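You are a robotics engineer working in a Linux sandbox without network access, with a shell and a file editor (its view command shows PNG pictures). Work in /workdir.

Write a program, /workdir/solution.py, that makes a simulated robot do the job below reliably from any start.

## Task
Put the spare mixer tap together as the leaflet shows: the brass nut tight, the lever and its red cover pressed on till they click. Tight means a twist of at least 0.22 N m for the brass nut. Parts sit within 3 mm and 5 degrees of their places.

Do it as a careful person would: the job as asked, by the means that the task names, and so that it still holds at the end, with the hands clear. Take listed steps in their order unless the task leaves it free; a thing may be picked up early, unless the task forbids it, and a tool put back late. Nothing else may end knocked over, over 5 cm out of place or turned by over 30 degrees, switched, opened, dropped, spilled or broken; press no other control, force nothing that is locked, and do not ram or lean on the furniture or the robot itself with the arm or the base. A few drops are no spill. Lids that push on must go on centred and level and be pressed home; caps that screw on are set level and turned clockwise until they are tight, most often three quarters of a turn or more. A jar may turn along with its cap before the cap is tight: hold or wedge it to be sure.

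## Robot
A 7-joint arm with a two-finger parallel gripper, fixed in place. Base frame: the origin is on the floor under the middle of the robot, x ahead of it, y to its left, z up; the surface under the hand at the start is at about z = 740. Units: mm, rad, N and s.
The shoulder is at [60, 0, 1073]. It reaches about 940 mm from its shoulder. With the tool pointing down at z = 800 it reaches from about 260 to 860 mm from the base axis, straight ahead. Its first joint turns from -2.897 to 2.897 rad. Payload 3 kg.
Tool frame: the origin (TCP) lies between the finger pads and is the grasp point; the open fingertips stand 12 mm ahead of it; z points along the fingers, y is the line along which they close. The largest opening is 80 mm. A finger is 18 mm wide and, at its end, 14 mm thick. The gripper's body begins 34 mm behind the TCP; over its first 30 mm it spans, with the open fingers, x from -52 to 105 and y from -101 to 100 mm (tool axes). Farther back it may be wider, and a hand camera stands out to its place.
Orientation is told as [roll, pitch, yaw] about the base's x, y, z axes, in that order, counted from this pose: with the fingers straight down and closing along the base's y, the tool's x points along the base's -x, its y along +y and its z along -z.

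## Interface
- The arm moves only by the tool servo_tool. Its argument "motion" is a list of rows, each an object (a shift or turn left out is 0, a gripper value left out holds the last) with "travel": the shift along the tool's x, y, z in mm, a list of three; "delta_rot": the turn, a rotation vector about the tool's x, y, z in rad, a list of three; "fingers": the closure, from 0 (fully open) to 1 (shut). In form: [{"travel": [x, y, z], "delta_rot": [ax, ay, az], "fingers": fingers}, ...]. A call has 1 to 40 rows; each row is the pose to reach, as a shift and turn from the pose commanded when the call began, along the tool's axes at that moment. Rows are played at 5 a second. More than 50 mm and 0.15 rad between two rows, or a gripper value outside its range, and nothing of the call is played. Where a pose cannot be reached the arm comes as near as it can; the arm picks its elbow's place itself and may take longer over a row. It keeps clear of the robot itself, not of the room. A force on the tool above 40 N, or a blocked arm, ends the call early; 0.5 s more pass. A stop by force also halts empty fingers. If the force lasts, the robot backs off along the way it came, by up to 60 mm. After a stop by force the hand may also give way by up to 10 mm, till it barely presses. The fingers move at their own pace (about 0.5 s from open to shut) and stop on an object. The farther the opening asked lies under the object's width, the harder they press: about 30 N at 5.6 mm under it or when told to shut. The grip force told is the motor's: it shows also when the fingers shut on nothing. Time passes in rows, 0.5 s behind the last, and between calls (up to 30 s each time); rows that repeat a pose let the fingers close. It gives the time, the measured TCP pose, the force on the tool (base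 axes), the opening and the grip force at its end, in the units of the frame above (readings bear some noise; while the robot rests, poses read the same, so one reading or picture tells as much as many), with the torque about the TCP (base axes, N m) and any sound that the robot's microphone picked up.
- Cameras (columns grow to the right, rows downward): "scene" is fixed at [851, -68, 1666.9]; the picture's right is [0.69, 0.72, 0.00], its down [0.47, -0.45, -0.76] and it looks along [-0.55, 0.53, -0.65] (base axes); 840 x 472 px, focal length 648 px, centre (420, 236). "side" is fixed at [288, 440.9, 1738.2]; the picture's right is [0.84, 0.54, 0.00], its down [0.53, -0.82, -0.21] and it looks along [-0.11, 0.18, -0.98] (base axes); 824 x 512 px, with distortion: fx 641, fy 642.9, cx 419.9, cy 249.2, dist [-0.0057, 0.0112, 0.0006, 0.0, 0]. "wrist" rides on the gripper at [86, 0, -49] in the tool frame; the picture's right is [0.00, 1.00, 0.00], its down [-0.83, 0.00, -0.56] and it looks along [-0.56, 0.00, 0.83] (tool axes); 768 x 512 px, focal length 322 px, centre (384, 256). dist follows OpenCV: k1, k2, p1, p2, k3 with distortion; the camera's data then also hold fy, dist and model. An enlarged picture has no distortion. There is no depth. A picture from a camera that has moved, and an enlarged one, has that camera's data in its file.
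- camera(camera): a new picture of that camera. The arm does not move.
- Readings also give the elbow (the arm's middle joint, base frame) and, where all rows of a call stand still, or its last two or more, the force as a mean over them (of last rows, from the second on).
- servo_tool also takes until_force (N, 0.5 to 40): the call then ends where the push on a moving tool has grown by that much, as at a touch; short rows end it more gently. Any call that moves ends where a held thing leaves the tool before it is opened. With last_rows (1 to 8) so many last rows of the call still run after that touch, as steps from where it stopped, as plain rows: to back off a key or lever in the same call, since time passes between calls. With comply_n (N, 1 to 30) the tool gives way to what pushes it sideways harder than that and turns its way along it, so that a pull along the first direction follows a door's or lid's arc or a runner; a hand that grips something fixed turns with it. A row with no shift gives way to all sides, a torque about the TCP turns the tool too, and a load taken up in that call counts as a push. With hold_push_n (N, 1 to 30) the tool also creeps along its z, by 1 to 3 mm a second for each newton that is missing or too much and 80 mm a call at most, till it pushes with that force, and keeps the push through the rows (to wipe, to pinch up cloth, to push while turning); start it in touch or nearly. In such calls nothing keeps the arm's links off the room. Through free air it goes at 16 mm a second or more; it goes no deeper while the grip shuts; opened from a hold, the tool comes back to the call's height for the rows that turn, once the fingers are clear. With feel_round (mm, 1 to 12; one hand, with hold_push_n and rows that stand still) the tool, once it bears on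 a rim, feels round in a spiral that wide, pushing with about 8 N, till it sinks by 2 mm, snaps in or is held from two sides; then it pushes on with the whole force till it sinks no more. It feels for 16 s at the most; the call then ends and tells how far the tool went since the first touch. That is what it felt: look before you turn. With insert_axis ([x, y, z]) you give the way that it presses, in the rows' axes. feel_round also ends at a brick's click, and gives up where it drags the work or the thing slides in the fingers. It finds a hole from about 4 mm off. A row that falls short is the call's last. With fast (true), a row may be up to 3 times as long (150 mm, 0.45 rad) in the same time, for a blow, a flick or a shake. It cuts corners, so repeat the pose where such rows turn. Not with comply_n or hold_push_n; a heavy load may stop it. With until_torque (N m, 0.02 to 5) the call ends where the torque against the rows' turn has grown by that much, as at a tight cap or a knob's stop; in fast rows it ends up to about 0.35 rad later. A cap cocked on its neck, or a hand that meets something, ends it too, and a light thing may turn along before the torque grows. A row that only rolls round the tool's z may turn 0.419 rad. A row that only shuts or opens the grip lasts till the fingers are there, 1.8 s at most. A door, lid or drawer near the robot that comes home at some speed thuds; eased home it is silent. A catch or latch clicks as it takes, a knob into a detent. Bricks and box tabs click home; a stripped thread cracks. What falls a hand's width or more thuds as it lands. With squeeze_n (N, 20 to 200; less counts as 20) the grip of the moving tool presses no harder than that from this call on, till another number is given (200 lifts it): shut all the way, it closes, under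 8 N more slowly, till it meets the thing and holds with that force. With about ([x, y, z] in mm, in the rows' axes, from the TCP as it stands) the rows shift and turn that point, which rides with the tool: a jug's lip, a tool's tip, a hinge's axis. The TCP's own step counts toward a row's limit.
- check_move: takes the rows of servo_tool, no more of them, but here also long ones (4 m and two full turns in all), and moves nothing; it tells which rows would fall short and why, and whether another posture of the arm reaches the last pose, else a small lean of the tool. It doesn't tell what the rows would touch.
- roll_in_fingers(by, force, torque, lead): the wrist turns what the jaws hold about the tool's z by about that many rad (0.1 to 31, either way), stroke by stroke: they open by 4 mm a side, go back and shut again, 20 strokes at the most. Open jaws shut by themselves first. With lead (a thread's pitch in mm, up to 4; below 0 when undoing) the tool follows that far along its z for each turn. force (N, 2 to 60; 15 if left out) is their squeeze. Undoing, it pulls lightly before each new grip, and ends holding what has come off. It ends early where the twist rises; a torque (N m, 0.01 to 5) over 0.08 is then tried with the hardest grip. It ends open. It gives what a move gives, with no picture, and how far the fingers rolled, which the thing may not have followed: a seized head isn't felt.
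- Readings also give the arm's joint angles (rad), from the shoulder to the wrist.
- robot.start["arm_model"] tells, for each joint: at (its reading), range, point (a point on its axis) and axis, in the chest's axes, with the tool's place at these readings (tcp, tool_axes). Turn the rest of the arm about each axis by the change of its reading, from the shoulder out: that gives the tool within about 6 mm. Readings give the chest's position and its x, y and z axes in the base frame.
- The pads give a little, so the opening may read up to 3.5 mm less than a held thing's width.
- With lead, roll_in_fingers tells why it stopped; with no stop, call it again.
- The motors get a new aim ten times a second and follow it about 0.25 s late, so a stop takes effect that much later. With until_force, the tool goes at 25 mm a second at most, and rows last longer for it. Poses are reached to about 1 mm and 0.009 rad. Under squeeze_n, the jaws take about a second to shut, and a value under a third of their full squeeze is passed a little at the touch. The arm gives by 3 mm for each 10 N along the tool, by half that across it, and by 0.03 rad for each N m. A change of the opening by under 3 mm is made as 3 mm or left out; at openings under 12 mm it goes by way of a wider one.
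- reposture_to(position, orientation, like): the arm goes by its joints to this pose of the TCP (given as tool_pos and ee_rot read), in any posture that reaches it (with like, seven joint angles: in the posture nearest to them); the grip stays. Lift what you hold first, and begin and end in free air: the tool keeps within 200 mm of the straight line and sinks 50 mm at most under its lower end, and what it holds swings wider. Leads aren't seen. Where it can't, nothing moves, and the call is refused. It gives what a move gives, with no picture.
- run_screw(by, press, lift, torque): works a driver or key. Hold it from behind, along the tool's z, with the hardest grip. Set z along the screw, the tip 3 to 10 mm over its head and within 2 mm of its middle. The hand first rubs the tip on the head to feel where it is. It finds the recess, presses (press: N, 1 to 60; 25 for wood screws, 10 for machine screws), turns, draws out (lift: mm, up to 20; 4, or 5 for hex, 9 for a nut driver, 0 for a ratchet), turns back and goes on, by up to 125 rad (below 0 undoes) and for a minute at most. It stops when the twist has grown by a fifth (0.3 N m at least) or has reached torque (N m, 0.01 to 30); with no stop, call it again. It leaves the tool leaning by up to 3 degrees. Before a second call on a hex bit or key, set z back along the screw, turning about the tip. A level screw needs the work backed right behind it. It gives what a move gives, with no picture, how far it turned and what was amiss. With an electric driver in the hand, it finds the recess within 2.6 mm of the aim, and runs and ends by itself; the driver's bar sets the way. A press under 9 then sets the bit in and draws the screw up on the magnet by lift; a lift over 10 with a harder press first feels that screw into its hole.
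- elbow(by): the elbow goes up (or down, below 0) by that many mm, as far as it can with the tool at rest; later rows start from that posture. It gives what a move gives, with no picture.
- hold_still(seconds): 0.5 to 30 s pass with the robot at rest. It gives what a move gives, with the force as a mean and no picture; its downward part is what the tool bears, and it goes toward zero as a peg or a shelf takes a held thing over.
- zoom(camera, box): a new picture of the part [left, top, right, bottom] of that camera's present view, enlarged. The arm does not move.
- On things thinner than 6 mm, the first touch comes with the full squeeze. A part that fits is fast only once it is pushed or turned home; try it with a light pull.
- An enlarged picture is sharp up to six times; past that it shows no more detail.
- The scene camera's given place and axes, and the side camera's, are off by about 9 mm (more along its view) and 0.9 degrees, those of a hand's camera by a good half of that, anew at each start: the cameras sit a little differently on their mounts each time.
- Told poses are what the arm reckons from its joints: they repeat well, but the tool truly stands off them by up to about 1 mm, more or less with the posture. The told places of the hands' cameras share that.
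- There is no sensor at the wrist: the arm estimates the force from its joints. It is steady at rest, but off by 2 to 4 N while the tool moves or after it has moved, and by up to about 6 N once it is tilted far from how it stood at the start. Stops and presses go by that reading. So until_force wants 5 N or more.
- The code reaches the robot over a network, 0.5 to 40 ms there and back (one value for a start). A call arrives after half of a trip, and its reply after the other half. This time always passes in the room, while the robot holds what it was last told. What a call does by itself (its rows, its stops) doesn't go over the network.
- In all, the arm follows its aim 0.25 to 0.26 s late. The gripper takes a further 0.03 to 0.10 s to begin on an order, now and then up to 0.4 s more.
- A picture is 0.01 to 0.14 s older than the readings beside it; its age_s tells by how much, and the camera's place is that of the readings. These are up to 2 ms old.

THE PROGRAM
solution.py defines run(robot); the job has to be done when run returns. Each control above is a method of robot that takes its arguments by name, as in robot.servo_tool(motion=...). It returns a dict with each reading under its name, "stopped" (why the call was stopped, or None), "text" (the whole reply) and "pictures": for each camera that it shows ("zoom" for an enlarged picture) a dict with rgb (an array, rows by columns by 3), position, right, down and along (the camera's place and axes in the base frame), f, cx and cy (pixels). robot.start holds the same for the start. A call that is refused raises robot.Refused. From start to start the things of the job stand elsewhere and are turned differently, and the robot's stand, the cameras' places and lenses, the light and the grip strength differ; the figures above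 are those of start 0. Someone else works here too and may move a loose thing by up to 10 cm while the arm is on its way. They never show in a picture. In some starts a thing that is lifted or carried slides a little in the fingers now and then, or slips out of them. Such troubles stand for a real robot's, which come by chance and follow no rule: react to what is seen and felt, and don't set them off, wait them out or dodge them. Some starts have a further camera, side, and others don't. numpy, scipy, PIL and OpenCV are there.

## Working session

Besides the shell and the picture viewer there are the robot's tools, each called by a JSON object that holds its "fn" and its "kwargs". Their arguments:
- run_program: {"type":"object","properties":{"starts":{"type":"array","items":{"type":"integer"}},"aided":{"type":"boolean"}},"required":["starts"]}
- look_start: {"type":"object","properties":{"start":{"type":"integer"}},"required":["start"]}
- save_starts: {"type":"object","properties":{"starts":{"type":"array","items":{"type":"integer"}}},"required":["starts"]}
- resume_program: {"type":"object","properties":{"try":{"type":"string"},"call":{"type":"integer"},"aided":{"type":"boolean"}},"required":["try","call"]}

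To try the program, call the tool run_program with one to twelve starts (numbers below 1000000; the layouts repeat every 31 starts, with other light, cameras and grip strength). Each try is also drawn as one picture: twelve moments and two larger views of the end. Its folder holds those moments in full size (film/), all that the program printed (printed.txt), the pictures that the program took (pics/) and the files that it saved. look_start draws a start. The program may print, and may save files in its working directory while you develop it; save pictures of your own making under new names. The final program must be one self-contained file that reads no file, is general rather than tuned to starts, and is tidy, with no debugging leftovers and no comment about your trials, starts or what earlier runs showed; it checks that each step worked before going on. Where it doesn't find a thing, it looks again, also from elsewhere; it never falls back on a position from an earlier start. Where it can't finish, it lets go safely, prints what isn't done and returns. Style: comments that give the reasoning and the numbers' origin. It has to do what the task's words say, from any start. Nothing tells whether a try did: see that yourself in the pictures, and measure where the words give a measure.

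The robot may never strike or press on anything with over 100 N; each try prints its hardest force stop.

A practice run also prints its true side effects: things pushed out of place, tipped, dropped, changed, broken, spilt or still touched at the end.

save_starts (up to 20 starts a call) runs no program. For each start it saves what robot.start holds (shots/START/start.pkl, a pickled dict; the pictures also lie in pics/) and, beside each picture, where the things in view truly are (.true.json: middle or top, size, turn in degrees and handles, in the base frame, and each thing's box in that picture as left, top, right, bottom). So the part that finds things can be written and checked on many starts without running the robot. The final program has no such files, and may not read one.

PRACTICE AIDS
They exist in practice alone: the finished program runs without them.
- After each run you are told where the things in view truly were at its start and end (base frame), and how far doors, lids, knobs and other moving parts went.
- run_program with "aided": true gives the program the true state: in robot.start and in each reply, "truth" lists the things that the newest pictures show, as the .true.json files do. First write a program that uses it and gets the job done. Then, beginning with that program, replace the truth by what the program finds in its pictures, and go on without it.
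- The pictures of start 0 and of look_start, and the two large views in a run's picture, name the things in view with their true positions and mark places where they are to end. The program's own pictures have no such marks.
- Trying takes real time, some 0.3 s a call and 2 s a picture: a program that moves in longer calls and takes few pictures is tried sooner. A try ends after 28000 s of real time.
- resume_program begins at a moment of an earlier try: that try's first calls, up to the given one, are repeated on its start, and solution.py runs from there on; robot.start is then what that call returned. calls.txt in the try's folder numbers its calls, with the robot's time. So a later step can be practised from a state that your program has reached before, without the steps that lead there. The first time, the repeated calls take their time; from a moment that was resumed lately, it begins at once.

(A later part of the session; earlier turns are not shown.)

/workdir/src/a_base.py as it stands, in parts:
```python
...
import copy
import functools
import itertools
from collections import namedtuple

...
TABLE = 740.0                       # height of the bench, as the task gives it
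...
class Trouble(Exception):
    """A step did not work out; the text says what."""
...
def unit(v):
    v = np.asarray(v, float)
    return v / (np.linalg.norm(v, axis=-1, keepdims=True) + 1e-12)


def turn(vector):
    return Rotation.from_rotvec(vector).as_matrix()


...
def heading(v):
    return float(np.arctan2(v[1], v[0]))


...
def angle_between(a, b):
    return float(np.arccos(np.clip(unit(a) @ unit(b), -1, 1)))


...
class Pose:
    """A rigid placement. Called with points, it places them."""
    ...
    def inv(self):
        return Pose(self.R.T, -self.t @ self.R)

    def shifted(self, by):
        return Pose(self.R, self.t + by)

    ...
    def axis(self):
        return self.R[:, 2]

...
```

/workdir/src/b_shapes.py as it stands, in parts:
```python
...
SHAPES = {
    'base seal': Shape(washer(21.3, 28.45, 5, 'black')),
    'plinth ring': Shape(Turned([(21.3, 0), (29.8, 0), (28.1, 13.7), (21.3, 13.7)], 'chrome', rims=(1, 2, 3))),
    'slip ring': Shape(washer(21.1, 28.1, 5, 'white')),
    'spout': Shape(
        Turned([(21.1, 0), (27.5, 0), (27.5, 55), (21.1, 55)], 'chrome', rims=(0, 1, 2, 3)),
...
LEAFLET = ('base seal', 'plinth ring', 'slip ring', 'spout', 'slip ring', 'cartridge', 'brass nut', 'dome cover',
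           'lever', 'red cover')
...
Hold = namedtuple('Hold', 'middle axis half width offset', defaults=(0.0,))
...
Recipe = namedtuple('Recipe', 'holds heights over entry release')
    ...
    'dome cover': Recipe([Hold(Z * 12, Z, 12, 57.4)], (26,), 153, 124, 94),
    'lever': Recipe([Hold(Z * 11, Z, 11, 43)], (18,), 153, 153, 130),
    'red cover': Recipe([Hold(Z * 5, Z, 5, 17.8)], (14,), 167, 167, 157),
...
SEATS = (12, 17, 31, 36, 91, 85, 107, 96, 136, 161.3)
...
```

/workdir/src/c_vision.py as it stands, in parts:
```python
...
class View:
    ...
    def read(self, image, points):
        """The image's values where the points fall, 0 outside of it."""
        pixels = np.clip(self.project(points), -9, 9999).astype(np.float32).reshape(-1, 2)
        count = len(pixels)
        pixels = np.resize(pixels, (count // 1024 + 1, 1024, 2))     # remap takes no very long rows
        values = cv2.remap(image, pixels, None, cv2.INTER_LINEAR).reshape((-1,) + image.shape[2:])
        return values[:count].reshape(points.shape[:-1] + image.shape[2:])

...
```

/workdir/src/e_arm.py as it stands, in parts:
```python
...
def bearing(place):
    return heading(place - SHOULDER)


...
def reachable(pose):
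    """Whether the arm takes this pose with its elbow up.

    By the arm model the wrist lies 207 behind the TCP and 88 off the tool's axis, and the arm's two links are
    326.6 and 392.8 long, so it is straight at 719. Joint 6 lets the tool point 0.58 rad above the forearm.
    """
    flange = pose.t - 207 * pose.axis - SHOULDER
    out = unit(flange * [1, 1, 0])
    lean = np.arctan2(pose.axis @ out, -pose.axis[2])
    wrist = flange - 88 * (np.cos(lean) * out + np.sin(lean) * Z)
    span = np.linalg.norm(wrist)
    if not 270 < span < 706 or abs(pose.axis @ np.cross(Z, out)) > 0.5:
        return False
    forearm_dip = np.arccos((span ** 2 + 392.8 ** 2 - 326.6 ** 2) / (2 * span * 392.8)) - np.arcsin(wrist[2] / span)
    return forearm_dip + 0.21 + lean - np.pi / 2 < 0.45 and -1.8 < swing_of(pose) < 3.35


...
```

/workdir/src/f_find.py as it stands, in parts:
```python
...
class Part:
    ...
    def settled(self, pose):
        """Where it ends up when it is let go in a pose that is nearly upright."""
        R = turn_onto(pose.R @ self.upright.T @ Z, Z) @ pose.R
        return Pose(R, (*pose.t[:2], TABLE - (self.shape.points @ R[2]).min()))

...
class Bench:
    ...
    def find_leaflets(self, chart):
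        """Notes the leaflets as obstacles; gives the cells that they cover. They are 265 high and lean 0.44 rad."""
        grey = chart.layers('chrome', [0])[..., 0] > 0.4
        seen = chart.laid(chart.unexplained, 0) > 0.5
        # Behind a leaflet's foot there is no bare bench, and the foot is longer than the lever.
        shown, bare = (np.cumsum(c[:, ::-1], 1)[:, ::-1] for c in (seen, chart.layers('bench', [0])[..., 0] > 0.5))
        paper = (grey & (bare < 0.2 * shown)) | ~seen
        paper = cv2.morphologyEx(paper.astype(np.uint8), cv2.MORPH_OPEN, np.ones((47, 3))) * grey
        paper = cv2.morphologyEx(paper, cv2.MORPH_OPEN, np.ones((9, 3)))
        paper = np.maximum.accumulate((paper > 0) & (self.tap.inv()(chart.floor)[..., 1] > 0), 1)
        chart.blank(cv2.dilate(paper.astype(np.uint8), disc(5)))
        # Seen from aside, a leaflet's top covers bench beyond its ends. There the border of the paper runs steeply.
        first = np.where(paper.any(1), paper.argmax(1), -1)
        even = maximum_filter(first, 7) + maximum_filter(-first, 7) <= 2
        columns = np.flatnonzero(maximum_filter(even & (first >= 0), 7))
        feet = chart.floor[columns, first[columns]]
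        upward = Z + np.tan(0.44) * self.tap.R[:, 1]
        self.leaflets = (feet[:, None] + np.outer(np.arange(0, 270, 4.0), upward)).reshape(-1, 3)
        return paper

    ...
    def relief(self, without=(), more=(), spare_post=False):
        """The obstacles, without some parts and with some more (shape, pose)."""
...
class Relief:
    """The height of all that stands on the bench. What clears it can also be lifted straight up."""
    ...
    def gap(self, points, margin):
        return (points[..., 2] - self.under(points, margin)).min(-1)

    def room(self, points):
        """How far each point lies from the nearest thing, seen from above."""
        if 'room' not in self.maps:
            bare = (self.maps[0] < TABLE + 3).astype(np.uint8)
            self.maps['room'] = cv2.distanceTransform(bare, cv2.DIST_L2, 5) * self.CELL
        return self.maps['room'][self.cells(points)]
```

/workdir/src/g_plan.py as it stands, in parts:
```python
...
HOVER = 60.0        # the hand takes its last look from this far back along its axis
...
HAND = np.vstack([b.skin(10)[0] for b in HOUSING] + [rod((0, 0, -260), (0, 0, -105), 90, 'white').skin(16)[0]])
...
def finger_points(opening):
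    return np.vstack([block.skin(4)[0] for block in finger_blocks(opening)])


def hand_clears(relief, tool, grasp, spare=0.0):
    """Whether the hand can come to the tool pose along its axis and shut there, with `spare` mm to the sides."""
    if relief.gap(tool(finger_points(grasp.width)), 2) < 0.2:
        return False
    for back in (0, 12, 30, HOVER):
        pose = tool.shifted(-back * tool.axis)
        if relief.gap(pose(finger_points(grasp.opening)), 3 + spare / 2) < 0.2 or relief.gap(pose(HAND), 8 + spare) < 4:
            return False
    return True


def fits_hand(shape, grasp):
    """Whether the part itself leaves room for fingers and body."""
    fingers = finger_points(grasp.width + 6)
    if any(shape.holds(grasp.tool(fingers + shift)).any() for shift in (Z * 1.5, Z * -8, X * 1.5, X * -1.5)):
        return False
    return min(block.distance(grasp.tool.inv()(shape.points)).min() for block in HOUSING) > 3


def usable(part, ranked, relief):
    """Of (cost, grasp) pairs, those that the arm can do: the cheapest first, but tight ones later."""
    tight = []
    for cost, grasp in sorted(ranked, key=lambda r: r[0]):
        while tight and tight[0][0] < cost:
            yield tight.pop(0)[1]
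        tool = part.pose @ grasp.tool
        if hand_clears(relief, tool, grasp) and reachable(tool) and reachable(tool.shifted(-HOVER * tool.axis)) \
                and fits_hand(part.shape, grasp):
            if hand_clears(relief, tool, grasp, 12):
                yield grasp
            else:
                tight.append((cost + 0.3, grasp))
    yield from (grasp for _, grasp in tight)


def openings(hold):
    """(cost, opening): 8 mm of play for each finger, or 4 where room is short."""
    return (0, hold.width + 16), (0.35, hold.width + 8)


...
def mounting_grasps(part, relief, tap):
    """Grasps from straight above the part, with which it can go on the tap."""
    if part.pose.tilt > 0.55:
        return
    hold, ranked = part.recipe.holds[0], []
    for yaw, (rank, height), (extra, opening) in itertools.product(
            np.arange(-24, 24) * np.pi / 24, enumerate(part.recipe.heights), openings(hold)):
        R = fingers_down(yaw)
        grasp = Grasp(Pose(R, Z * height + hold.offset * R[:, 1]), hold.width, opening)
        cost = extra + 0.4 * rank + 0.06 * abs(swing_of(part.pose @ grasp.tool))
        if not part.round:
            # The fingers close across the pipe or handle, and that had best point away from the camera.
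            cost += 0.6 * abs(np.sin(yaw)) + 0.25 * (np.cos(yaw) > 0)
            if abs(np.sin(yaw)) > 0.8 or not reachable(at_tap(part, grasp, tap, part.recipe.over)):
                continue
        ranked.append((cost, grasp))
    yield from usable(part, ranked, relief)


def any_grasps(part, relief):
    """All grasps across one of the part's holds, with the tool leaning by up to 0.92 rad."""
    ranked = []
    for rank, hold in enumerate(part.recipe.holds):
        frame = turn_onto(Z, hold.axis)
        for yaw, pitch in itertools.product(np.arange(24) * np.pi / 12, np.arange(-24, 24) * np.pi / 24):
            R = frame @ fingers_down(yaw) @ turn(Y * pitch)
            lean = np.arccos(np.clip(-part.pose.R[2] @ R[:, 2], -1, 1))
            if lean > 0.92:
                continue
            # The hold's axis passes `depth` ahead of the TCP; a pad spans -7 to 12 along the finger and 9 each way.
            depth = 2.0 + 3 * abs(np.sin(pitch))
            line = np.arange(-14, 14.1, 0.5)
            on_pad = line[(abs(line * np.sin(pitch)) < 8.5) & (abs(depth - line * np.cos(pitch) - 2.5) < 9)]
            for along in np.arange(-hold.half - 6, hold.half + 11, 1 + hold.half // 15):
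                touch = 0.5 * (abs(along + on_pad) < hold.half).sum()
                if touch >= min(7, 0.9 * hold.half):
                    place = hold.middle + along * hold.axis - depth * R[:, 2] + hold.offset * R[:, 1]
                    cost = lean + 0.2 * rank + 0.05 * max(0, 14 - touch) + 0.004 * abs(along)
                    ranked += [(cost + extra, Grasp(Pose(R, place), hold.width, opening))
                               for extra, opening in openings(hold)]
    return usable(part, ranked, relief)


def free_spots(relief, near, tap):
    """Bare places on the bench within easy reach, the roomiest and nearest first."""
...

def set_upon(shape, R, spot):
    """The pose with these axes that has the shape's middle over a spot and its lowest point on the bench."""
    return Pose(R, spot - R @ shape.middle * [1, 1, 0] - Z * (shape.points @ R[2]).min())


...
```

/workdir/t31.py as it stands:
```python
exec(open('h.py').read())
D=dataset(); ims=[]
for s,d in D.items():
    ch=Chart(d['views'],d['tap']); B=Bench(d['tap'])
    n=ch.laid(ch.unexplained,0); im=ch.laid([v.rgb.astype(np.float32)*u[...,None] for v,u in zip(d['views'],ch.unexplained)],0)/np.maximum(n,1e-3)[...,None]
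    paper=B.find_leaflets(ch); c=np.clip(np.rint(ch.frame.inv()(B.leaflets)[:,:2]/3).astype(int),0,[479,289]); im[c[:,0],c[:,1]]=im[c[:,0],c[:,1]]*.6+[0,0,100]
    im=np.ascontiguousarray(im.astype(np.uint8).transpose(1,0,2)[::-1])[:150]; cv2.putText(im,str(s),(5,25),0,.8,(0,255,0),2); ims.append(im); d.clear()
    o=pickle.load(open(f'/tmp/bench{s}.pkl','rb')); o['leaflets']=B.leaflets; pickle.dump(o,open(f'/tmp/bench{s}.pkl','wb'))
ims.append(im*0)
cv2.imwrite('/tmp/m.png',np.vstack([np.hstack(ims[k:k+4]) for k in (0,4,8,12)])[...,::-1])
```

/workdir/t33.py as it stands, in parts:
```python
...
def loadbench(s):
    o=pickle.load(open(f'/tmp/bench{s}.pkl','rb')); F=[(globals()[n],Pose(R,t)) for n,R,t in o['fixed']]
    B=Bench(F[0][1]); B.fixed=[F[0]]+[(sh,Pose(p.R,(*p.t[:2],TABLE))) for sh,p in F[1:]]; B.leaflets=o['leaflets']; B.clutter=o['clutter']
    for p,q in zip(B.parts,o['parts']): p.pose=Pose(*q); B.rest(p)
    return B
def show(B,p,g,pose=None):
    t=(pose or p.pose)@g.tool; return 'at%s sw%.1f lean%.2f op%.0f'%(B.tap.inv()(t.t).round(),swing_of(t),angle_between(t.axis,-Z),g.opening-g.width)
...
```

View /tmp/m.png

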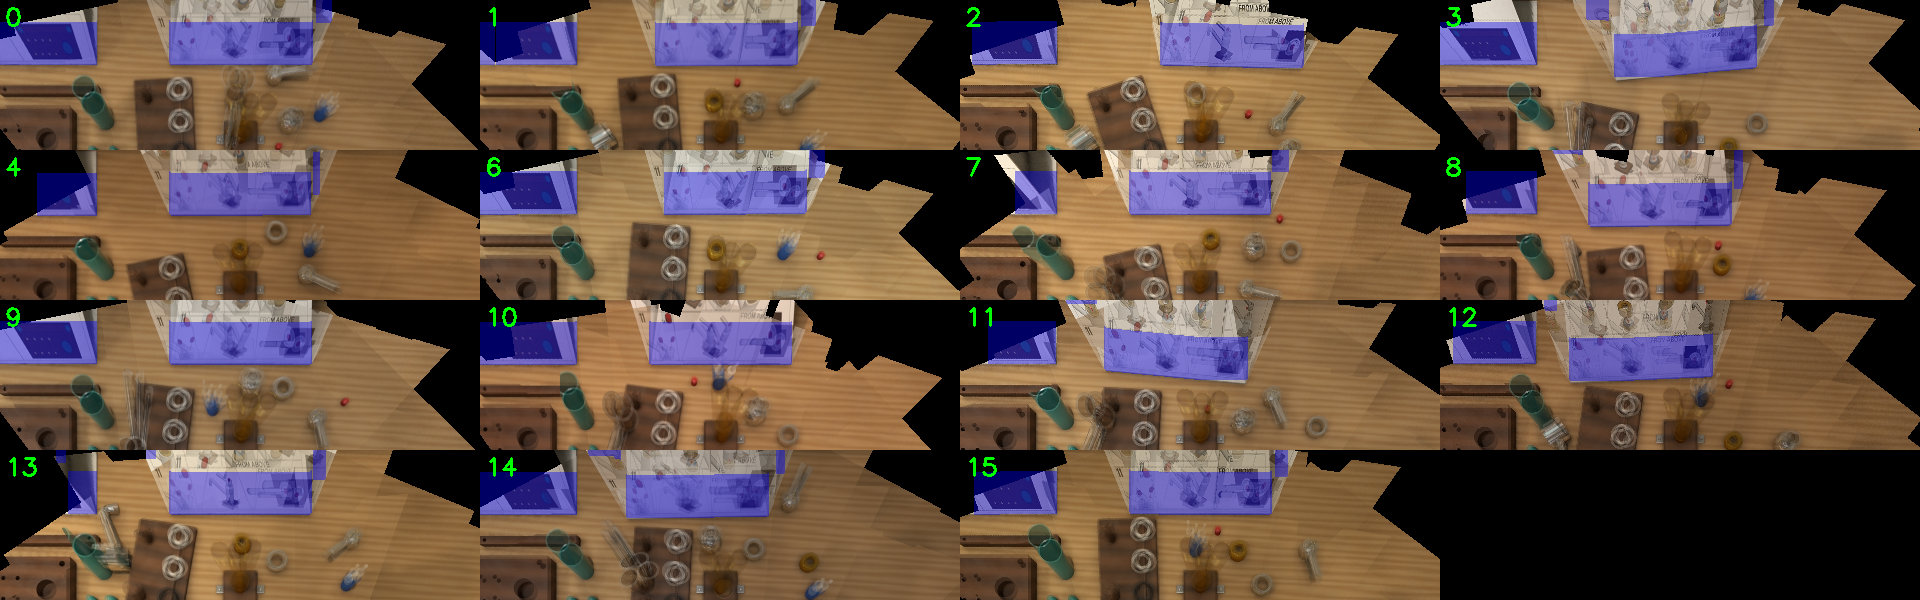

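```bash
cd /workdir && python - <<'E'
s=open('src/f_find.py').read()
s=s.replace('''        paper = cv2.morphologyEx(paper.astype(np.uint8), cv2.MORPH_OPEN, np.ones((47, 3))) * grey
        paper = cv2.morphologyEx(paper, cv2.MORPH_OPEN, np.ones((9, 3)))
''','''        paper = cv2.morphologyEx(paper.astype(np.uint8), cv2.MORPH_OPEN, np.ones((47, 3)))
        paper = cv2.morphologyEx(cv2.dilate(paper, np.ones((1, 7))) * grey, cv2.MORPH_OPEN, np.ones((13, 3)))
''')
s=s.replace('''        feet = chart.floor[columns, first[columns]]
''','''        feet = chart.floor[columns, first[columns]]
        feet = feet[self.tap.inv()(feet)[:, 1] < 310]
''')
open('src/f_find.py','w').write(s)

s=open('src/b_shapes.py').read()
s=s.replace("""    'lever': Recipe([Hold(Z * 11, Z, 11, 43)], (18,), 153, 153, 130),""","""    'lever': Recipe([Hold(Z * 11, Z, 11, 43), Hold(Z * 28, Z, 3, 7.6)], (18,), 153, 153, 130),""")
open('src/b_shapes.py','w').write(s)

s=open('src/e_arm.py').read()
s=s.replace("abs(pose.axis @ np.cross(Z, out)) > 0.5:","abs(pose.axis @ np.cross(Z, out)) > span / 1100:").replace("270 < span < 706","270 < span < 708")
open('src/e_arm.py','w').write(s)

s=open('src/a_base.py').read()
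s=s.replace("import functools\n","import functools\nimport heapq\n")
open('src/a_base.py','w').write(s)

s=open('src/g_plan.py').read()
a=s.index("def hand_clears"); b=s.index("def fits_hand")
s=s[:a]+'''def hand_clears(relief, tool, grasp, margin):
    """Whether the hand can come to the tool pose along its axis and shut there, with a margin to the sides."""
    if relief.gap(tool(finger_points(grasp.width)), 2) < 0.2:
        return False
    for back in (0, 12, 30, HOVER):
        pose = tool.shifted(-back * tool.axis)
        if relief.gap(pose(finger_points(grasp.opening)), 1 + margin // 3) < 0.2 or relief.gap(pose(HAND), margin) < 3:
            return False
    return True


def in_reach(tool):
    return reachable(tool) and reachable(tool.shifted(-HOVER * tool.axis))


'''+s[b:]
a=s.index("def usable"); b=s.index("def openings")
s=s[:a]+'''def usable(part, ranked, relief):
    """Of (cost, grasp) pairs, those that the arm can do, the cheapest first. Little room adds to the cost."""
    queue = [(cost, k, False) for k, (cost, _) in enumerate(ranked)]
    heapq.heapify(queue)
    while queue:
        cost, k, checked = heapq.heappop(queue)
        grasp = ranked[k][1]
        tool = part.pose @ grasp.tool
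        if checked:
            yield grasp
        elif hand_clears(relief, tool, grasp, 3) and in_reach(tool) and fits_hand(part.shape, grasp):
            cost += sum(extra for margin, extra in ((8, 1.0), (18, 0.3)) if not hand_clears(relief, tool, grasp, margin))
            heapq.heappush(queue, (cost, k, True))


'''+s[b:]
s=s.replace('''        for yaw, pitch in itertools.product(np.arange(24) * np.pi / 12, np.arange(-24, 24) * np.pi / 24):''','''        for yaw, pitch in itertools.product(np.arange(-24, 24) * np.pi / 24, repeat=2):''')
s=s.replace('''            if lean > 0.92:
                continue
''','''            if lean > 0.92 or not any(reachable(part.pose @ Pose(R, hold.middle + end * hold.axis))
                                      for end in (-hold.half, hold.half + 8)):
                continue
''')
a=s.index("def set_upon")
s=s[:a]+'''def set_upon(part, grasp, R, spot):
    """The pose with these axes that has the part's middle over a spot and the part or the fingers on the bench."""
    lowest = min((part.shape.points @ R[2]).min(), (grasp.tool(finger_points(grasp.opening)) @ R[2]).min() - 0.5)
    return Pose(R, spot - R @ part.shape.middle * [1, 1, 0] - Z * lowest)


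def plan_move(part, relief, later, tap):
    """How to get a part to where it can be taken for mounting, as (grasp, pose to set it down in), or None.

    `later` is the relief as it will be when the part is needed. A part that can't be stood up where it lies
    is first laid down in the open, with its top away from the robot.
    """
    spots, bare = free_spots(later, part.pose.t, tap), Relief(np.zeros((0, 3)))
    top = part.pose.R @ part.upright.T @ Z
    trial = copy.copy(part)

    def mountable(pose):
        trial.pose = part.settled(pose)
        return next(mounting_grasps(trial, later, tap), None) is not None

    def places(R, turns, most):
        """Grasps with poses at free spots, turned so that `turns` are counted from the spot's bearing."""
        tried = 0
        for grasp in copy.copy(grasps):
            pose = set_upon(part, grasp, R, Z * TABLE)
            tool, fall = pose @ grasp.tool, pose(part.shape.points)[:, 2].min() - TABLE
            if tool.axis[2] > -0.6 or fall > 3.5 or not hand_clears(bare, tool, grasp, 3):
                continue
            for spot, yaw in itertools.product(spots, turns):
                pose = set_upon(part, grasp, turn(Z * (bearing(spot) + yaw)) @ R, spot)
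                tool = pose @ grasp.tool
                if later.room(pose(part.shape.points)).min() > 28 and hand_clears(later, tool, grasp, 18) and in_reach(tool):
                    yield grasp, pose
            tried += 1
            if tried == most:
                return

    grasps = itertools.tee(any_grasps(part, relief), 1)[0]       # a copy of this starts from the first grasp
    turns = np.array(sorted(range(-8, 8), key=abs)) * np.pi / 8 - bearing(part.pose.t)
    # Set down up to 0.3 rad short of upright, a part falls the rest of the way by itself.
    for short in (0, 0.15, 0.3):
        R = turn(unit(np.cross(top, Z)) * max(0, angle_between(top, Z) - short)) @ part.pose.R
        for grasp, pose in places(R, turns, 12):
            if mountable(pose):
                return grasp, pose
    spots = [s for s in spots if np.linalg.norm(s[:2]) < 590]
    return next(places(part.pose.R, np.array([0, 0.2, -0.2]) - heading(top), 30), None)


def plan_step(bench, step):
    """What to do next toward a step of the leaflet, as (part, grasp, pose to set it down in or None to mount it)."""
    tap, spout = bench.tap, next(p for p in bench.parts if p.name == 'spout')
    spout_seat = (spout.shape, tap.shifted(Z * SEATS[LEAFLET.index('spout')]))
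    pipe = cKDTree(spout_seat[1](spout.shape.points)[:, :2])
    loose = [p for p in bench.parts if not p.fitted and p.pose is not None]
    loose.sort(key=lambda p: pipe.query(p.pose.t[:2])[0])       # of the two slip rings, the one under the pipe first
    part = next(p for p in loose if p.name == LEAFLET[step])

    def move(thing, without=()):
        later = bench.relief([thing], [spout_seat] * (thing is not spout))
        return plan_move(thing, bench.relief([thing, *without]), later, tap)

    def shift(thing, waiting):
        """Moves the thing or else, first, what keeps the hand from it."""
        plan = move(thing)
        if plan:
            return (thing, *plan)
        near = [(cKDTree(p.pose(p.shape.points)).query(thing.pose.t)[0], k) for k, p in enumerate(loose)]
        near = [loose[k] for distance, k in sorted(near) if distance < 160 and loose[k] not in waiting + [thing]]
        if not near or not move(thing, near):
            raise Trouble(f'the hand finds no way to take the {thing.name}')
        return shift(next((p for p in near if move(thing, [p])), near[0]), waiting + [thing])

    for other in loose:
        if other is part:
            continue
        # Rings sweep 30 round the post, the fingers 65 above a height of 60, and the pipe comes down to 62.
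        points = tap.inv()(other.pose(other.shape.points))
        if (np.linalg.norm(points[:, :2], axis=1) < np.where(points[:, 2] > 60, 70, 36)).any():
            return shift(other, [])
        if part is spout and pipe.query(other.pose.t[:2])[0] < 110:
            if not next(mounting_grasps(other, bench.relief([other, spout], [spout_seat]), tap), None) and move(other):
                return shift(other, [])
    grasp = next(mounting_grasps(part, bench.relief([part]), tap), None)
    return (part, grasp, None) if grasp else shift(part, [])
'''
open('src/g_plan.py','w').write(s)
E
OMP_NUM_THREADS=1 python t31.py
cat > t36.py <<'E'
__name__='x'; exec(open('t33.py').read())
for s in map(int,sys.argv[1:]):
    B=loadbench(s); print('==',s,flush=True)
    for step in range(10):
        for k in range(6):
            t0=time.time()
            try: p,g,pose=plan_step(B,step)
            except Trouble as e:
                print('  ',step,'FAIL',e,'%.1fs'%(time.time()-t0)); p=next(p for p in B.parts if p.name==LEAFLET[step] and not p.fitted); p.fitted=True; p.pose=B.tap.shifted(Z*SEATS[step]); break
            rel=B.relief([p]); m=max(m for m in (3,8,18) if hand_clears(rel,p.pose@g.tool,g,m))
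            if pose is None:
                if m<18 or g.opening-g.width<10: print('  ',step,p.name,'direct m%d'%m,show(B,p,g),'%.1fs'%(time.time()-t0))
                p.fitted=True; p.pose=B.tap.shifted(Z*SEATS[step]); break
            print('  ',step,p.name,'move m%d'%m,show(B,p,g),'part',g.tool.t.round(),'w',g.width,'->',show(B,p,g,pose),'tilt %.2f'%pose.tilt,'%.1fs'%(time.time()-t0),flush=True)
            p.pose=pose if pose.tilt>.8 else p.settled(pose)
E
export OMP_NUM_THREADS=1; (python t36.py 0 1 2 3 4 6 7 8 > /tmp/a.txt 2>&1 & python t36.py 9 10 11 12 13 14 15 > /tmp/b.txt 2>&1; wait; cat /tmp/a.txt /tmp/b.txt | cut -c1-170)
```

```text
== 0
   0 spout move m18 at[-18. 116.  35.] sw3.3 lean0.05 op16 part [ 0.  0. 30.] w 55 -> at[ 192. -152.   37.] sw3.0 lean0.13 op16 tilt 0.26 0.6s
   5 cartridge move m18 at[236.  70.  49.] sw2.1 lean0.13 op16 part [-0. -0. 48.] w 23.1 -> at[ 226. -117.   49.] sw2.1 lean0.13 op16 tilt 0.00 0.7s
   8 FAIL the hand finds no way to take the lever 1.7s
   9 red cover move m18 at[113. -24.  14.] sw1.6 lean0.13 op16 part [ 0. -0. 13.] w 17.8 -> at[174. -80.  14.] sw1.6 lean0.13 op16 tilt 0.00 0.5s
== 1
   3 spout move m18 at[-322.  -75.   26.] sw-0.2 lean0.08 op16 part [-62.  -5.  42.] w 19.6 -> at[ -24. -188.   28.] sw-1.7 lean0.08 op16 tilt 1.57 6.2s
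   3 spout move m18 at[  38. -173.   32.] sw0.5 lean0.60 op16 part [ 2. -4. 52.] w 55 -> at[ 119. -154.   59.] sw2.5 lean0.82 op16 tilt 0.31 9.8s
   6 brass nut direct m3 at[-21. 105.  16.] sw2.6 lean0.00 op16 0.1s
   9 red cover move m18 at[ 49. 164.  13.] sw-0.0 lean0.13 op16 part [-0. -0. 13.] w 17.8 -> at[182. -55.  14.] sw-0.0 lean0.13 op16 tilt 0.00 0.4s
== 2
   1 plinth ring move m8 at[-14. 125.  13.] sw2.5 lean0.13 op16 part [-0. -0. 13.] w 58.5 -> at[  50. -240.   14.] sw2.5 lean0.13 op16 tilt 0.00 0.5s
   3 spout move m18 at[-317.  -74.   26.] sw-0.1 lean0.06 op16 part [-50.  -5.  36.] w 19.6 -> at[-193. -234.   28.] sw-1.7 lean0.06 op16 tilt 1.57 5.8s
   3 spout move m18 at[-156. -194.   31.] sw0.5 lean0.71 op16 part [ 1. -3. 55.] w 55 -> at[-264. -223.   60.] sw3.2 lean0.84 op16 tilt 0.26 6.0s
   4 slip ring move m18 at[-198.  126.   30.] sw2.5 lean0.13 op16 part [-0. -0. 10.] w 56.2 -> at[-130. -208.   14.] sw2.5 lean0.13 op16 tilt 0.00 0.5s
   6 brass nut direct m8 at[ -27. -107.   16.] sw0.0 lean0.00 op16 0.1s
== 3
   3 slip ring move m18 at[-190.  -53.   33.] sw1.4 lean0.00 op16 part [ 0.  0. 13.] w 56.2 -> at[272. -59.  13.] sw1.4 lean0.00 op16 tilt 0.00 0.9s
   9 red cover move m18 at[ 78. -84.  13.] sw0.9 lean0.13 op16 part [ 0. -0. 13.] w 17.8 -> at[ 133. -157.   13.] sw0.9 lean0.13 op16 tilt 0.00 0.5s
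== 4
   4 slip ring direct m3 at[-201.   51.   30.] sw-0.3 lean0.00 op16 0.1s
   6 brass nut direct m8 at[ -1. 114.  16.] sw0.6 lean0.00 op16 0.1s
== 6
   1 spout move m18 at[  -6. -131.   36.] sw1.2 lean0.17 op16 part [ 0. -0. 30.] w 55 -> at[-128. -188.   36.] sw1.1 lean0.16 op16 tilt 0.26 3.1s
   5 cartridge move m18 at[187. 104.  48.] sw2.3 lean0.13 op16 part [-0. -0. 48.] w 23.1 -> at[ 247. -187.   48.] sw2.3 lean0.13 op16 tilt 0.00 0.6s
   6 brass nut direct m8 at[-16. 110.  15.] sw2.7 lean0.00 op16 0.1s
   9 red cover move m18 at[295.  95.  15.] sw2.7 lean0.52 op16 part [-2. -1. 16.] w 17.8 -> at[199. -98.  15.] sw2.7 lean0.52 op16 tilt 0.00 0.3s
== 7
   2 slip ring direct m8 at[-130.  -12.   30.] sw0.5 lean0.00 op16 0.1s
   4 slip ring direct m8 at[-150.   76.   30.] sw2.7 lean0.00 op16 0.1s
   9 red cover move m18 at[237. 205.  16.] sw0.2 lean0.39 op16 part [ 0. -1. 16.] w 17.8 -> at[190.   2.  16.] sw0.2 lean0.39 op16 tilt 0.00 0.3s
== 8
   4 slip ring direct m8 at[-145.   75.   29.] sw3.0 lean0.00 op16 0.1s
   8 lever direct m8 at[ 88. -97.  18.] sw0.4 lean0.00 op16 0.1s
   9 red cover move m18 at[112. 126.  14.] sw0.0 lean0.26 op16 part [-0. -1. 15.] w 17.8 -> at[ 174. -101.   14.] sw0.0 lean0.26 op16 tilt 0.00 0.3s
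== 9
   1 plinth ring move m18 at[124. 143.  15.] sw2.7 lean0.26 op16 part [-1. -1. 15.] w 58.5 -> at[ 152. -165.   15.] sw2.7 lean0.26 op16 tilt 0.00 0.4s
   4 slip ring direct m8 at[-182.  102.   33.] sw0.9 lean0.00 op16 0.1s
   7 dome cover move m18 at[ 27. 147.  15.] sw0.7 lean0.13 op16 part [ 0. -0. 14.] w 57.4 -> at[ 119. -166.   15.] sw0.7 lean0.13 op16 tilt 0.00 0.4s
   9 red cover move m18 at[307. 107.  17.] sw2.9 lean0.79 op16 part [-2. -2. 16.] w 17.8 -> at[176. -82.  17.] sw-1.0 lean0.79 op16 tilt 0.00 0.3s
== 10
   1 plinth ring move m18 at[198.   5.  13.] sw2.1 lean0.13 op16 part [-0. -0. 13.] w 58.5 -> at[ 151. -145.   13.] sw2.1 lean0.13 op16 tilt 0.00 0.4s
   3 dome cover move m18 at[101.  65.  22.] sw3.3 lean0.13 op16 part [-0. -0. 22.] w 57.4 -> at[ 151. -146.   22.] sw3.3 lean0.13 op16 tilt 0.00 1.1s
   5 cartridge move m18 at[ -7. 163.  50.] sw3.1 lean0.39 op16 part [-0. -1. 50.] w 23.1 -> at[-104. -244.   50.] sw2.7 lean0.39 op16 tilt 0.00 0.4s
   9 red cover move m3 at[-80. 167.  15.] sw2.9 lean0.39 op16 part [-0. -1. 15.] w 17.8 -> at[  -9. -193.   15.] sw2.9 lean0.39 op16 tilt 0.00 0.5s
== 11
   9 red cover move m3 at[22. 87. 14.] sw0.6 lean0.26 op16 part [-0.  1. 15.] w 17.8 -> at[188. -25.  14.] sw0.6 lean0.26 op16 tilt 0.00 1.1s
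== 12
   3 spout move m18 at[-339.  -61.   27.] sw-0.2 lean0.07 op16 part [-61.  -5.  41.] w 19.6 -> at[ 158. -226.   27.] sw-1.7 lean0.07 op16 tilt 1.55 4.1s
   3 spout move m18 at[ 222. -234.   33.] sw0.5 lean0.69 op16 part [ 1. -3. 55.] w 55 -> at[ 217. -166.   59.] sw2.5 lean0.84 op16 tilt 0.26 6.7s
   4 slip ring direct m8 at[-157.   87.   29.] sw2.8 lean0.00 op16 0.1s
   8 lever move m18 at[  36. -100.   20.] sw1.4 lean0.26 op16 part [ 1. -1. 21.] w 43 -> at[ 123. -181.   20.] sw1.4 lean0.26 op16 tilt 0.00 1.2s
   9 red cover move m18 at[144. 159.  14.] sw0.3 lean0.26 op16 part [ 0. -1. 15.] w 17.8 -> at[182. -55.  14.] sw0.3 lean0.26 op16 tilt 0.00 0.4s
== 13
   3 spout move m8 at[-328.   69.   33.] sw1.0 lean0.17 op16 part [1. 5. 5.] w 55 -> at[-237. -290.   36.] sw-0.4 lean0.17 op16 tilt 1.53 0.9s
   3 spout move m18 at[-252. -243.   37.] sw-0.5 lean0.66 op16 part [ 1.  3. 55.] w 55 -> at[-109. -223.   60.] sw2.3 lean0.84 op16 tilt 0.26 8.0s
   4 slip ring move m18 at[-175.  137.   30.] sw2.1 lean0.13 op16 part [-0. -0. 10.] w 56.2 -> at[ -96. -193.   14.] sw2.1 lean0.13 op16 tilt 0.00 0.6s
   8 lever move m18 at[327. 140.  13.] sw2.9 lean0.13 op16 part [-0. -0. 13.] w 43 -> at[312.  -1.  14.] sw2.9 lean0.13 op16 tilt 0.00 0.5s
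== 14
   2 slip ring direct m8 at[-130.   37.   30.] sw-1.0 lean0.00 op16 0.1s
   8 lever move m3 at[204. 249.  27.] sw0.5 lean0.52 op16 part [ 1.  1. 27.] w 43 -> at[172.   8.  27.] sw0.5 lean0.52 op16 tilt 0.00 1.2s
== 15
   8 lever move m18 at[314. 108.  15.] sw-0.0 lean0.39 op16 part [-1.  1. 15.] w 43 -> at[207. -23.  15.] sw-0.1 lean0.39 op16 tilt 0.00 0.4s
   9 red cover move m18 at[ 51. 170.  13.] sw-0.1 lean0.13 op16 part [-0. -0. 13.] w 17.8 -> at[184. -46.  13.] sw-0.1 lean0.13 op16 tilt 0.00 0.4s
```

```bash
cd /workdir && python - <<'E'
s=open('src/g_plan.py').read()
a=s.index("            # The hold's axis passes"); b=s.index("                    cost = lean + 0.2")
s=s[:a]+'''            # A pad spans 9 to each side and from -7 to 12 along the finger. A slanting axis runs out at its corner.
            way = hold.axis @ R
            through = np.array([np.clip(12 * way[0] * np.sign(way[2]), -5, 5) * (abs(way[2]) > 0.3),
                                hold.offset * -1, 9 - 4 * way[0] ** 2])
            line = np.arange(-20, 20.1, 0.5)
            on_pad = line[(abs(through + np.outer(line, way) - (0, through[1], 2.5)) < (8.5, 1, 9)).all(1)]
            for along in np.arange(-hold.half - 4, hold.half + 4, 1 + hold.half // 15):
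                touch = 0.5 * (abs(along + on_pad) < hold.half).sum()
                if touch >= min(7, 0.9 * hold.half):
                    place = hold.middle + along * hold.axis - R @ through
'''+s[b:]
s=s.replace("hold.offset * -1","-hold.offset")
s=s.replace("0.05 * max(0, 14 - touch) + 0.004 * abs(along)","0.05 * max(0, 14 - touch) + 0.004 * abs(along - 4)")
s=s.replace("def usable(part, ranked, relief):","def usable(part, ranked, relief, least):")
s=s.replace("elif hand_clears(relief, tool, grasp, 3) and in_reach","elif hand_clears(relief, tool, grasp, least) and in_reach")
s=s.replace("yield from usable(part, ranked, relief)","yield from usable(part, ranked, relief, 8)").replace("return usable(part, ranked, relief)","return usable(part, ranked, relief, 3)")
s=s.replace("for shift in (Z * 1.5, Z * -8, X * 1.5, X * -1.5)","for shift in (Z * 0.5, Z * -8, X * 1.5, X * -1.5)")
a=s.index("    tap, spout = bench.tap"); b=s.index("    loose = [p for p in bench.parts")
s=s[:a]+'''    tap = bench.tap
    stack = [(SHAPES[name], tap.shifted(Z * seat)) for name, seat in zip(LEAFLET, SEATS)]
    pipe = cKDTree(tap(SHAPES['spout'].points)[:, :2])
'''+s[b:]
s=s.replace('''    def move(thing, without=()):
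        later = bench.relief([thing], [spout_seat] * (thing is not spout))
        return plan_move(thing, bench.relief([thing, *without]), later, tap)
''','''    def later(thing, without=()):
        """The obstacles once the tap is built up to this thing."""
        return bench.relief([thing, *without], stack[:LEAFLET.index(thing.name, step)])

    def move(thing, without=()):
        return plan_move(thing, bench.relief([thing, *without]), later(thing), tap)
''')
s=s.replace('''        if part is spout and pipe.query(other.pose.t[:2])[0] < 110:
            if not next(mounting_grasps(other, bench.relief([other, spout], [spout_seat]), tap), None) and move(other):
                return shift(other, [])
''','''        # What the growing tap would keep the hand from goes aside while the spout isn't on yet.
        if part.name == 'spout' and pipe.query(other.pose.t[:2])[0] < 130:
            gone = [p for p in loose if LEAFLET.index(p.name, step) < LEAFLET.index(other.name, step)]
            if not next(mounting_grasps(other, later(other, gone), tap), None) and move(other):
                return shift(other, [])
''')
s=s.replace("# Rings sweep 30 round the post, the fingers 65 above a height of 60, and the pipe comes down to 62.","# On their way down the rings sweep 30 round the post, and above a height of 60 the fingers sweep 65.")
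open('src/g_plan.py','w').write(s)
E
export OMP_NUM_THREADS=1; (python t36.py 0 1 2 3 4 6 7 8 > /tmp/a.txt 2>&1 & python t36.py 9 10 11 12 13 14 15 > /tmp/b.txt 2>&1; wait; cat /tmp/a.txt /tmp/b.txt | grep -v "direct m8"| grep -E "==|FAIL|m3|m8|spout|lever|rror|line" | cut -c1-150)
```

```text
== 0
   0 spout move m18 at[-18. 113.  45.] sw3.3 lean0.05 op16 part [-0. -0. 41.] w 55 -> at[ 189. -154.   47.] sw3.0 lean0.13 op16 tilt 0.26 0.7s
   8 lever move m18 at[ 99. 182.  41.] sw0.5 lean0.39 op16 part [ 0. -1. 41.] w 7.6 -> at[138. -68.  41.] sw0.5 lean0.39 op16 tilt 0.00 1.0s
== 1
   3 spout move m18 at[-322.  -77.   26.] sw-0.2 lean0.08 op16 part [-64.  -5.  42.] w 19.6 -> at[-223. -189.   27.] sw-1.7 lean0.08 op16 tilt 1.57 7.
   3 spout move m8 at[-175. -144.   30.] sw0.5 lean0.67 op16 part [ 1. -2. 58.] w 55 -> at[-301. -190.   63.] sw3.1 lean0.87 op16 tilt 0.26 10.8s
== 2
   1 plinth ring move m8 at[-13. 126.  14.] sw2.5 lean0.13 op16 part [ 0.  0. 14.] w 58.5 -> at[  51. -240.   14.] sw2.5 lean0.13 op16 tilt 0.00 0.6s
   3 spout move m18 at[-317.  -74.   26.] sw-0.1 lean0.06 op16 part [-50.  -5.  36.] w 19.6 -> at[  72. -249.   28.] sw-1.7 lean0.06 op16 tilt 1.57 6.
   3 spout move m18 at[ 125. -243.   31.] sw0.5 lean0.49 op16 part [ 1. -3. 49.] w 55 -> at[ 318. -159.   58.] sw2.2 lean0.80 op16 tilt 0.41 11.5s
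== 3
== 4
== 6
   1 spout move m18 at[  -3. -132.   46.] sw1.3 lean0.14 op16 part [-1.  0. 41.] w 55 -> at[-124. -189.   46.] sw1.1 lean0.13 op16 tilt 0.26 2.6s
== 7
   9 red cover move m8 at[237. 207.  16.] sw3.2 lean0.39 op16 part [ 0.  1. 16.] w 17.8 -> at[190.   4.  16.] sw3.2 lean0.39 op16 tilt 0.00 0.4s
== 8
== 9
== 10
   9 red cover move m3 at[-79. 169.  15.] sw2.9 lean0.39 op16 part [ 0.  1. 16.] w 17.8 -> at[  -8. -191.   15.] sw2.9 lean0.39 op16 tilt 0.00 0.5s
== 11
   3 red cover move m8 at[22. 86. 13.] sw2.2 lean0.00 op16 part [ 0. -0. 13.] w 17.8 -> at[ 246. -118.   13.] sw2.2 lean0.00 op16 tilt 0.00 1.3s
== 12
   3 lever move m18 at[ 36. -99.  18.] sw2.9 lean0.13 op16 part [ 0.  0. 19.] w 43 -> at[ 123. -180.   18.] sw3.0 lean0.13 op16 tilt 0.00 2.2s
   3 spout move m18 at[-339.  -61.   27.] sw-0.2 lean0.07 op16 part [-61.  -5.  41.] w 19.6 -> at[-152. -218.   27.] sw-1.7 lean0.07 op16 tilt 1.55 5.
   3 spout move m18 at[ -99. -184.   31.] sw0.5 lean0.78 op16 part [ 0. -1. 54.] w 55 -> at[ 232. -178.   59.] sw3.1 lean0.75 op16 tilt 0.26 6.6s
== 13
   3 spout move m8 at[-328.   69.   33.] sw1.0 lean0.17 op16 part [1. 5. 5.] w 55 -> at[ 213. -181.   36.] sw-0.4 lean0.17 op16 tilt 1.53 1.0s
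   3 spout move m18 at[ 244. -147.   35.] sw-0.5 lean0.71 op16 part [ 1.  2. 52.] w 55 -> at[ 347. -155.   57.] sw3.3 lean0.81 op16 tilt 0.26 8.9s
   8 lever move m18 at[328. 141.  19.] sw2.9 lean0.13 op16 part [ 0.  0. 19.] w 43 -> at[312.  -0.  19.] sw2.9 lean0.13 op16 tilt 0.00 0.5s
== 14
   8 lever move m8 at[203. 251.  29.] sw0.6 lean0.52 op16 part [-0. -0. 28.] w 43 -> at[172.  10.  29.] sw0.6 lean0.52 op16 tilt 0.00 0.8s
== 15
   8 lever move m18 at[315. 110.  20.] sw0.1 lean0.39 op16 part [ 1. -1. 21.] w 43 -> at[208. -21.  20.] sw0.1 lean0.39 op16 tilt 0.00 0.5s
```

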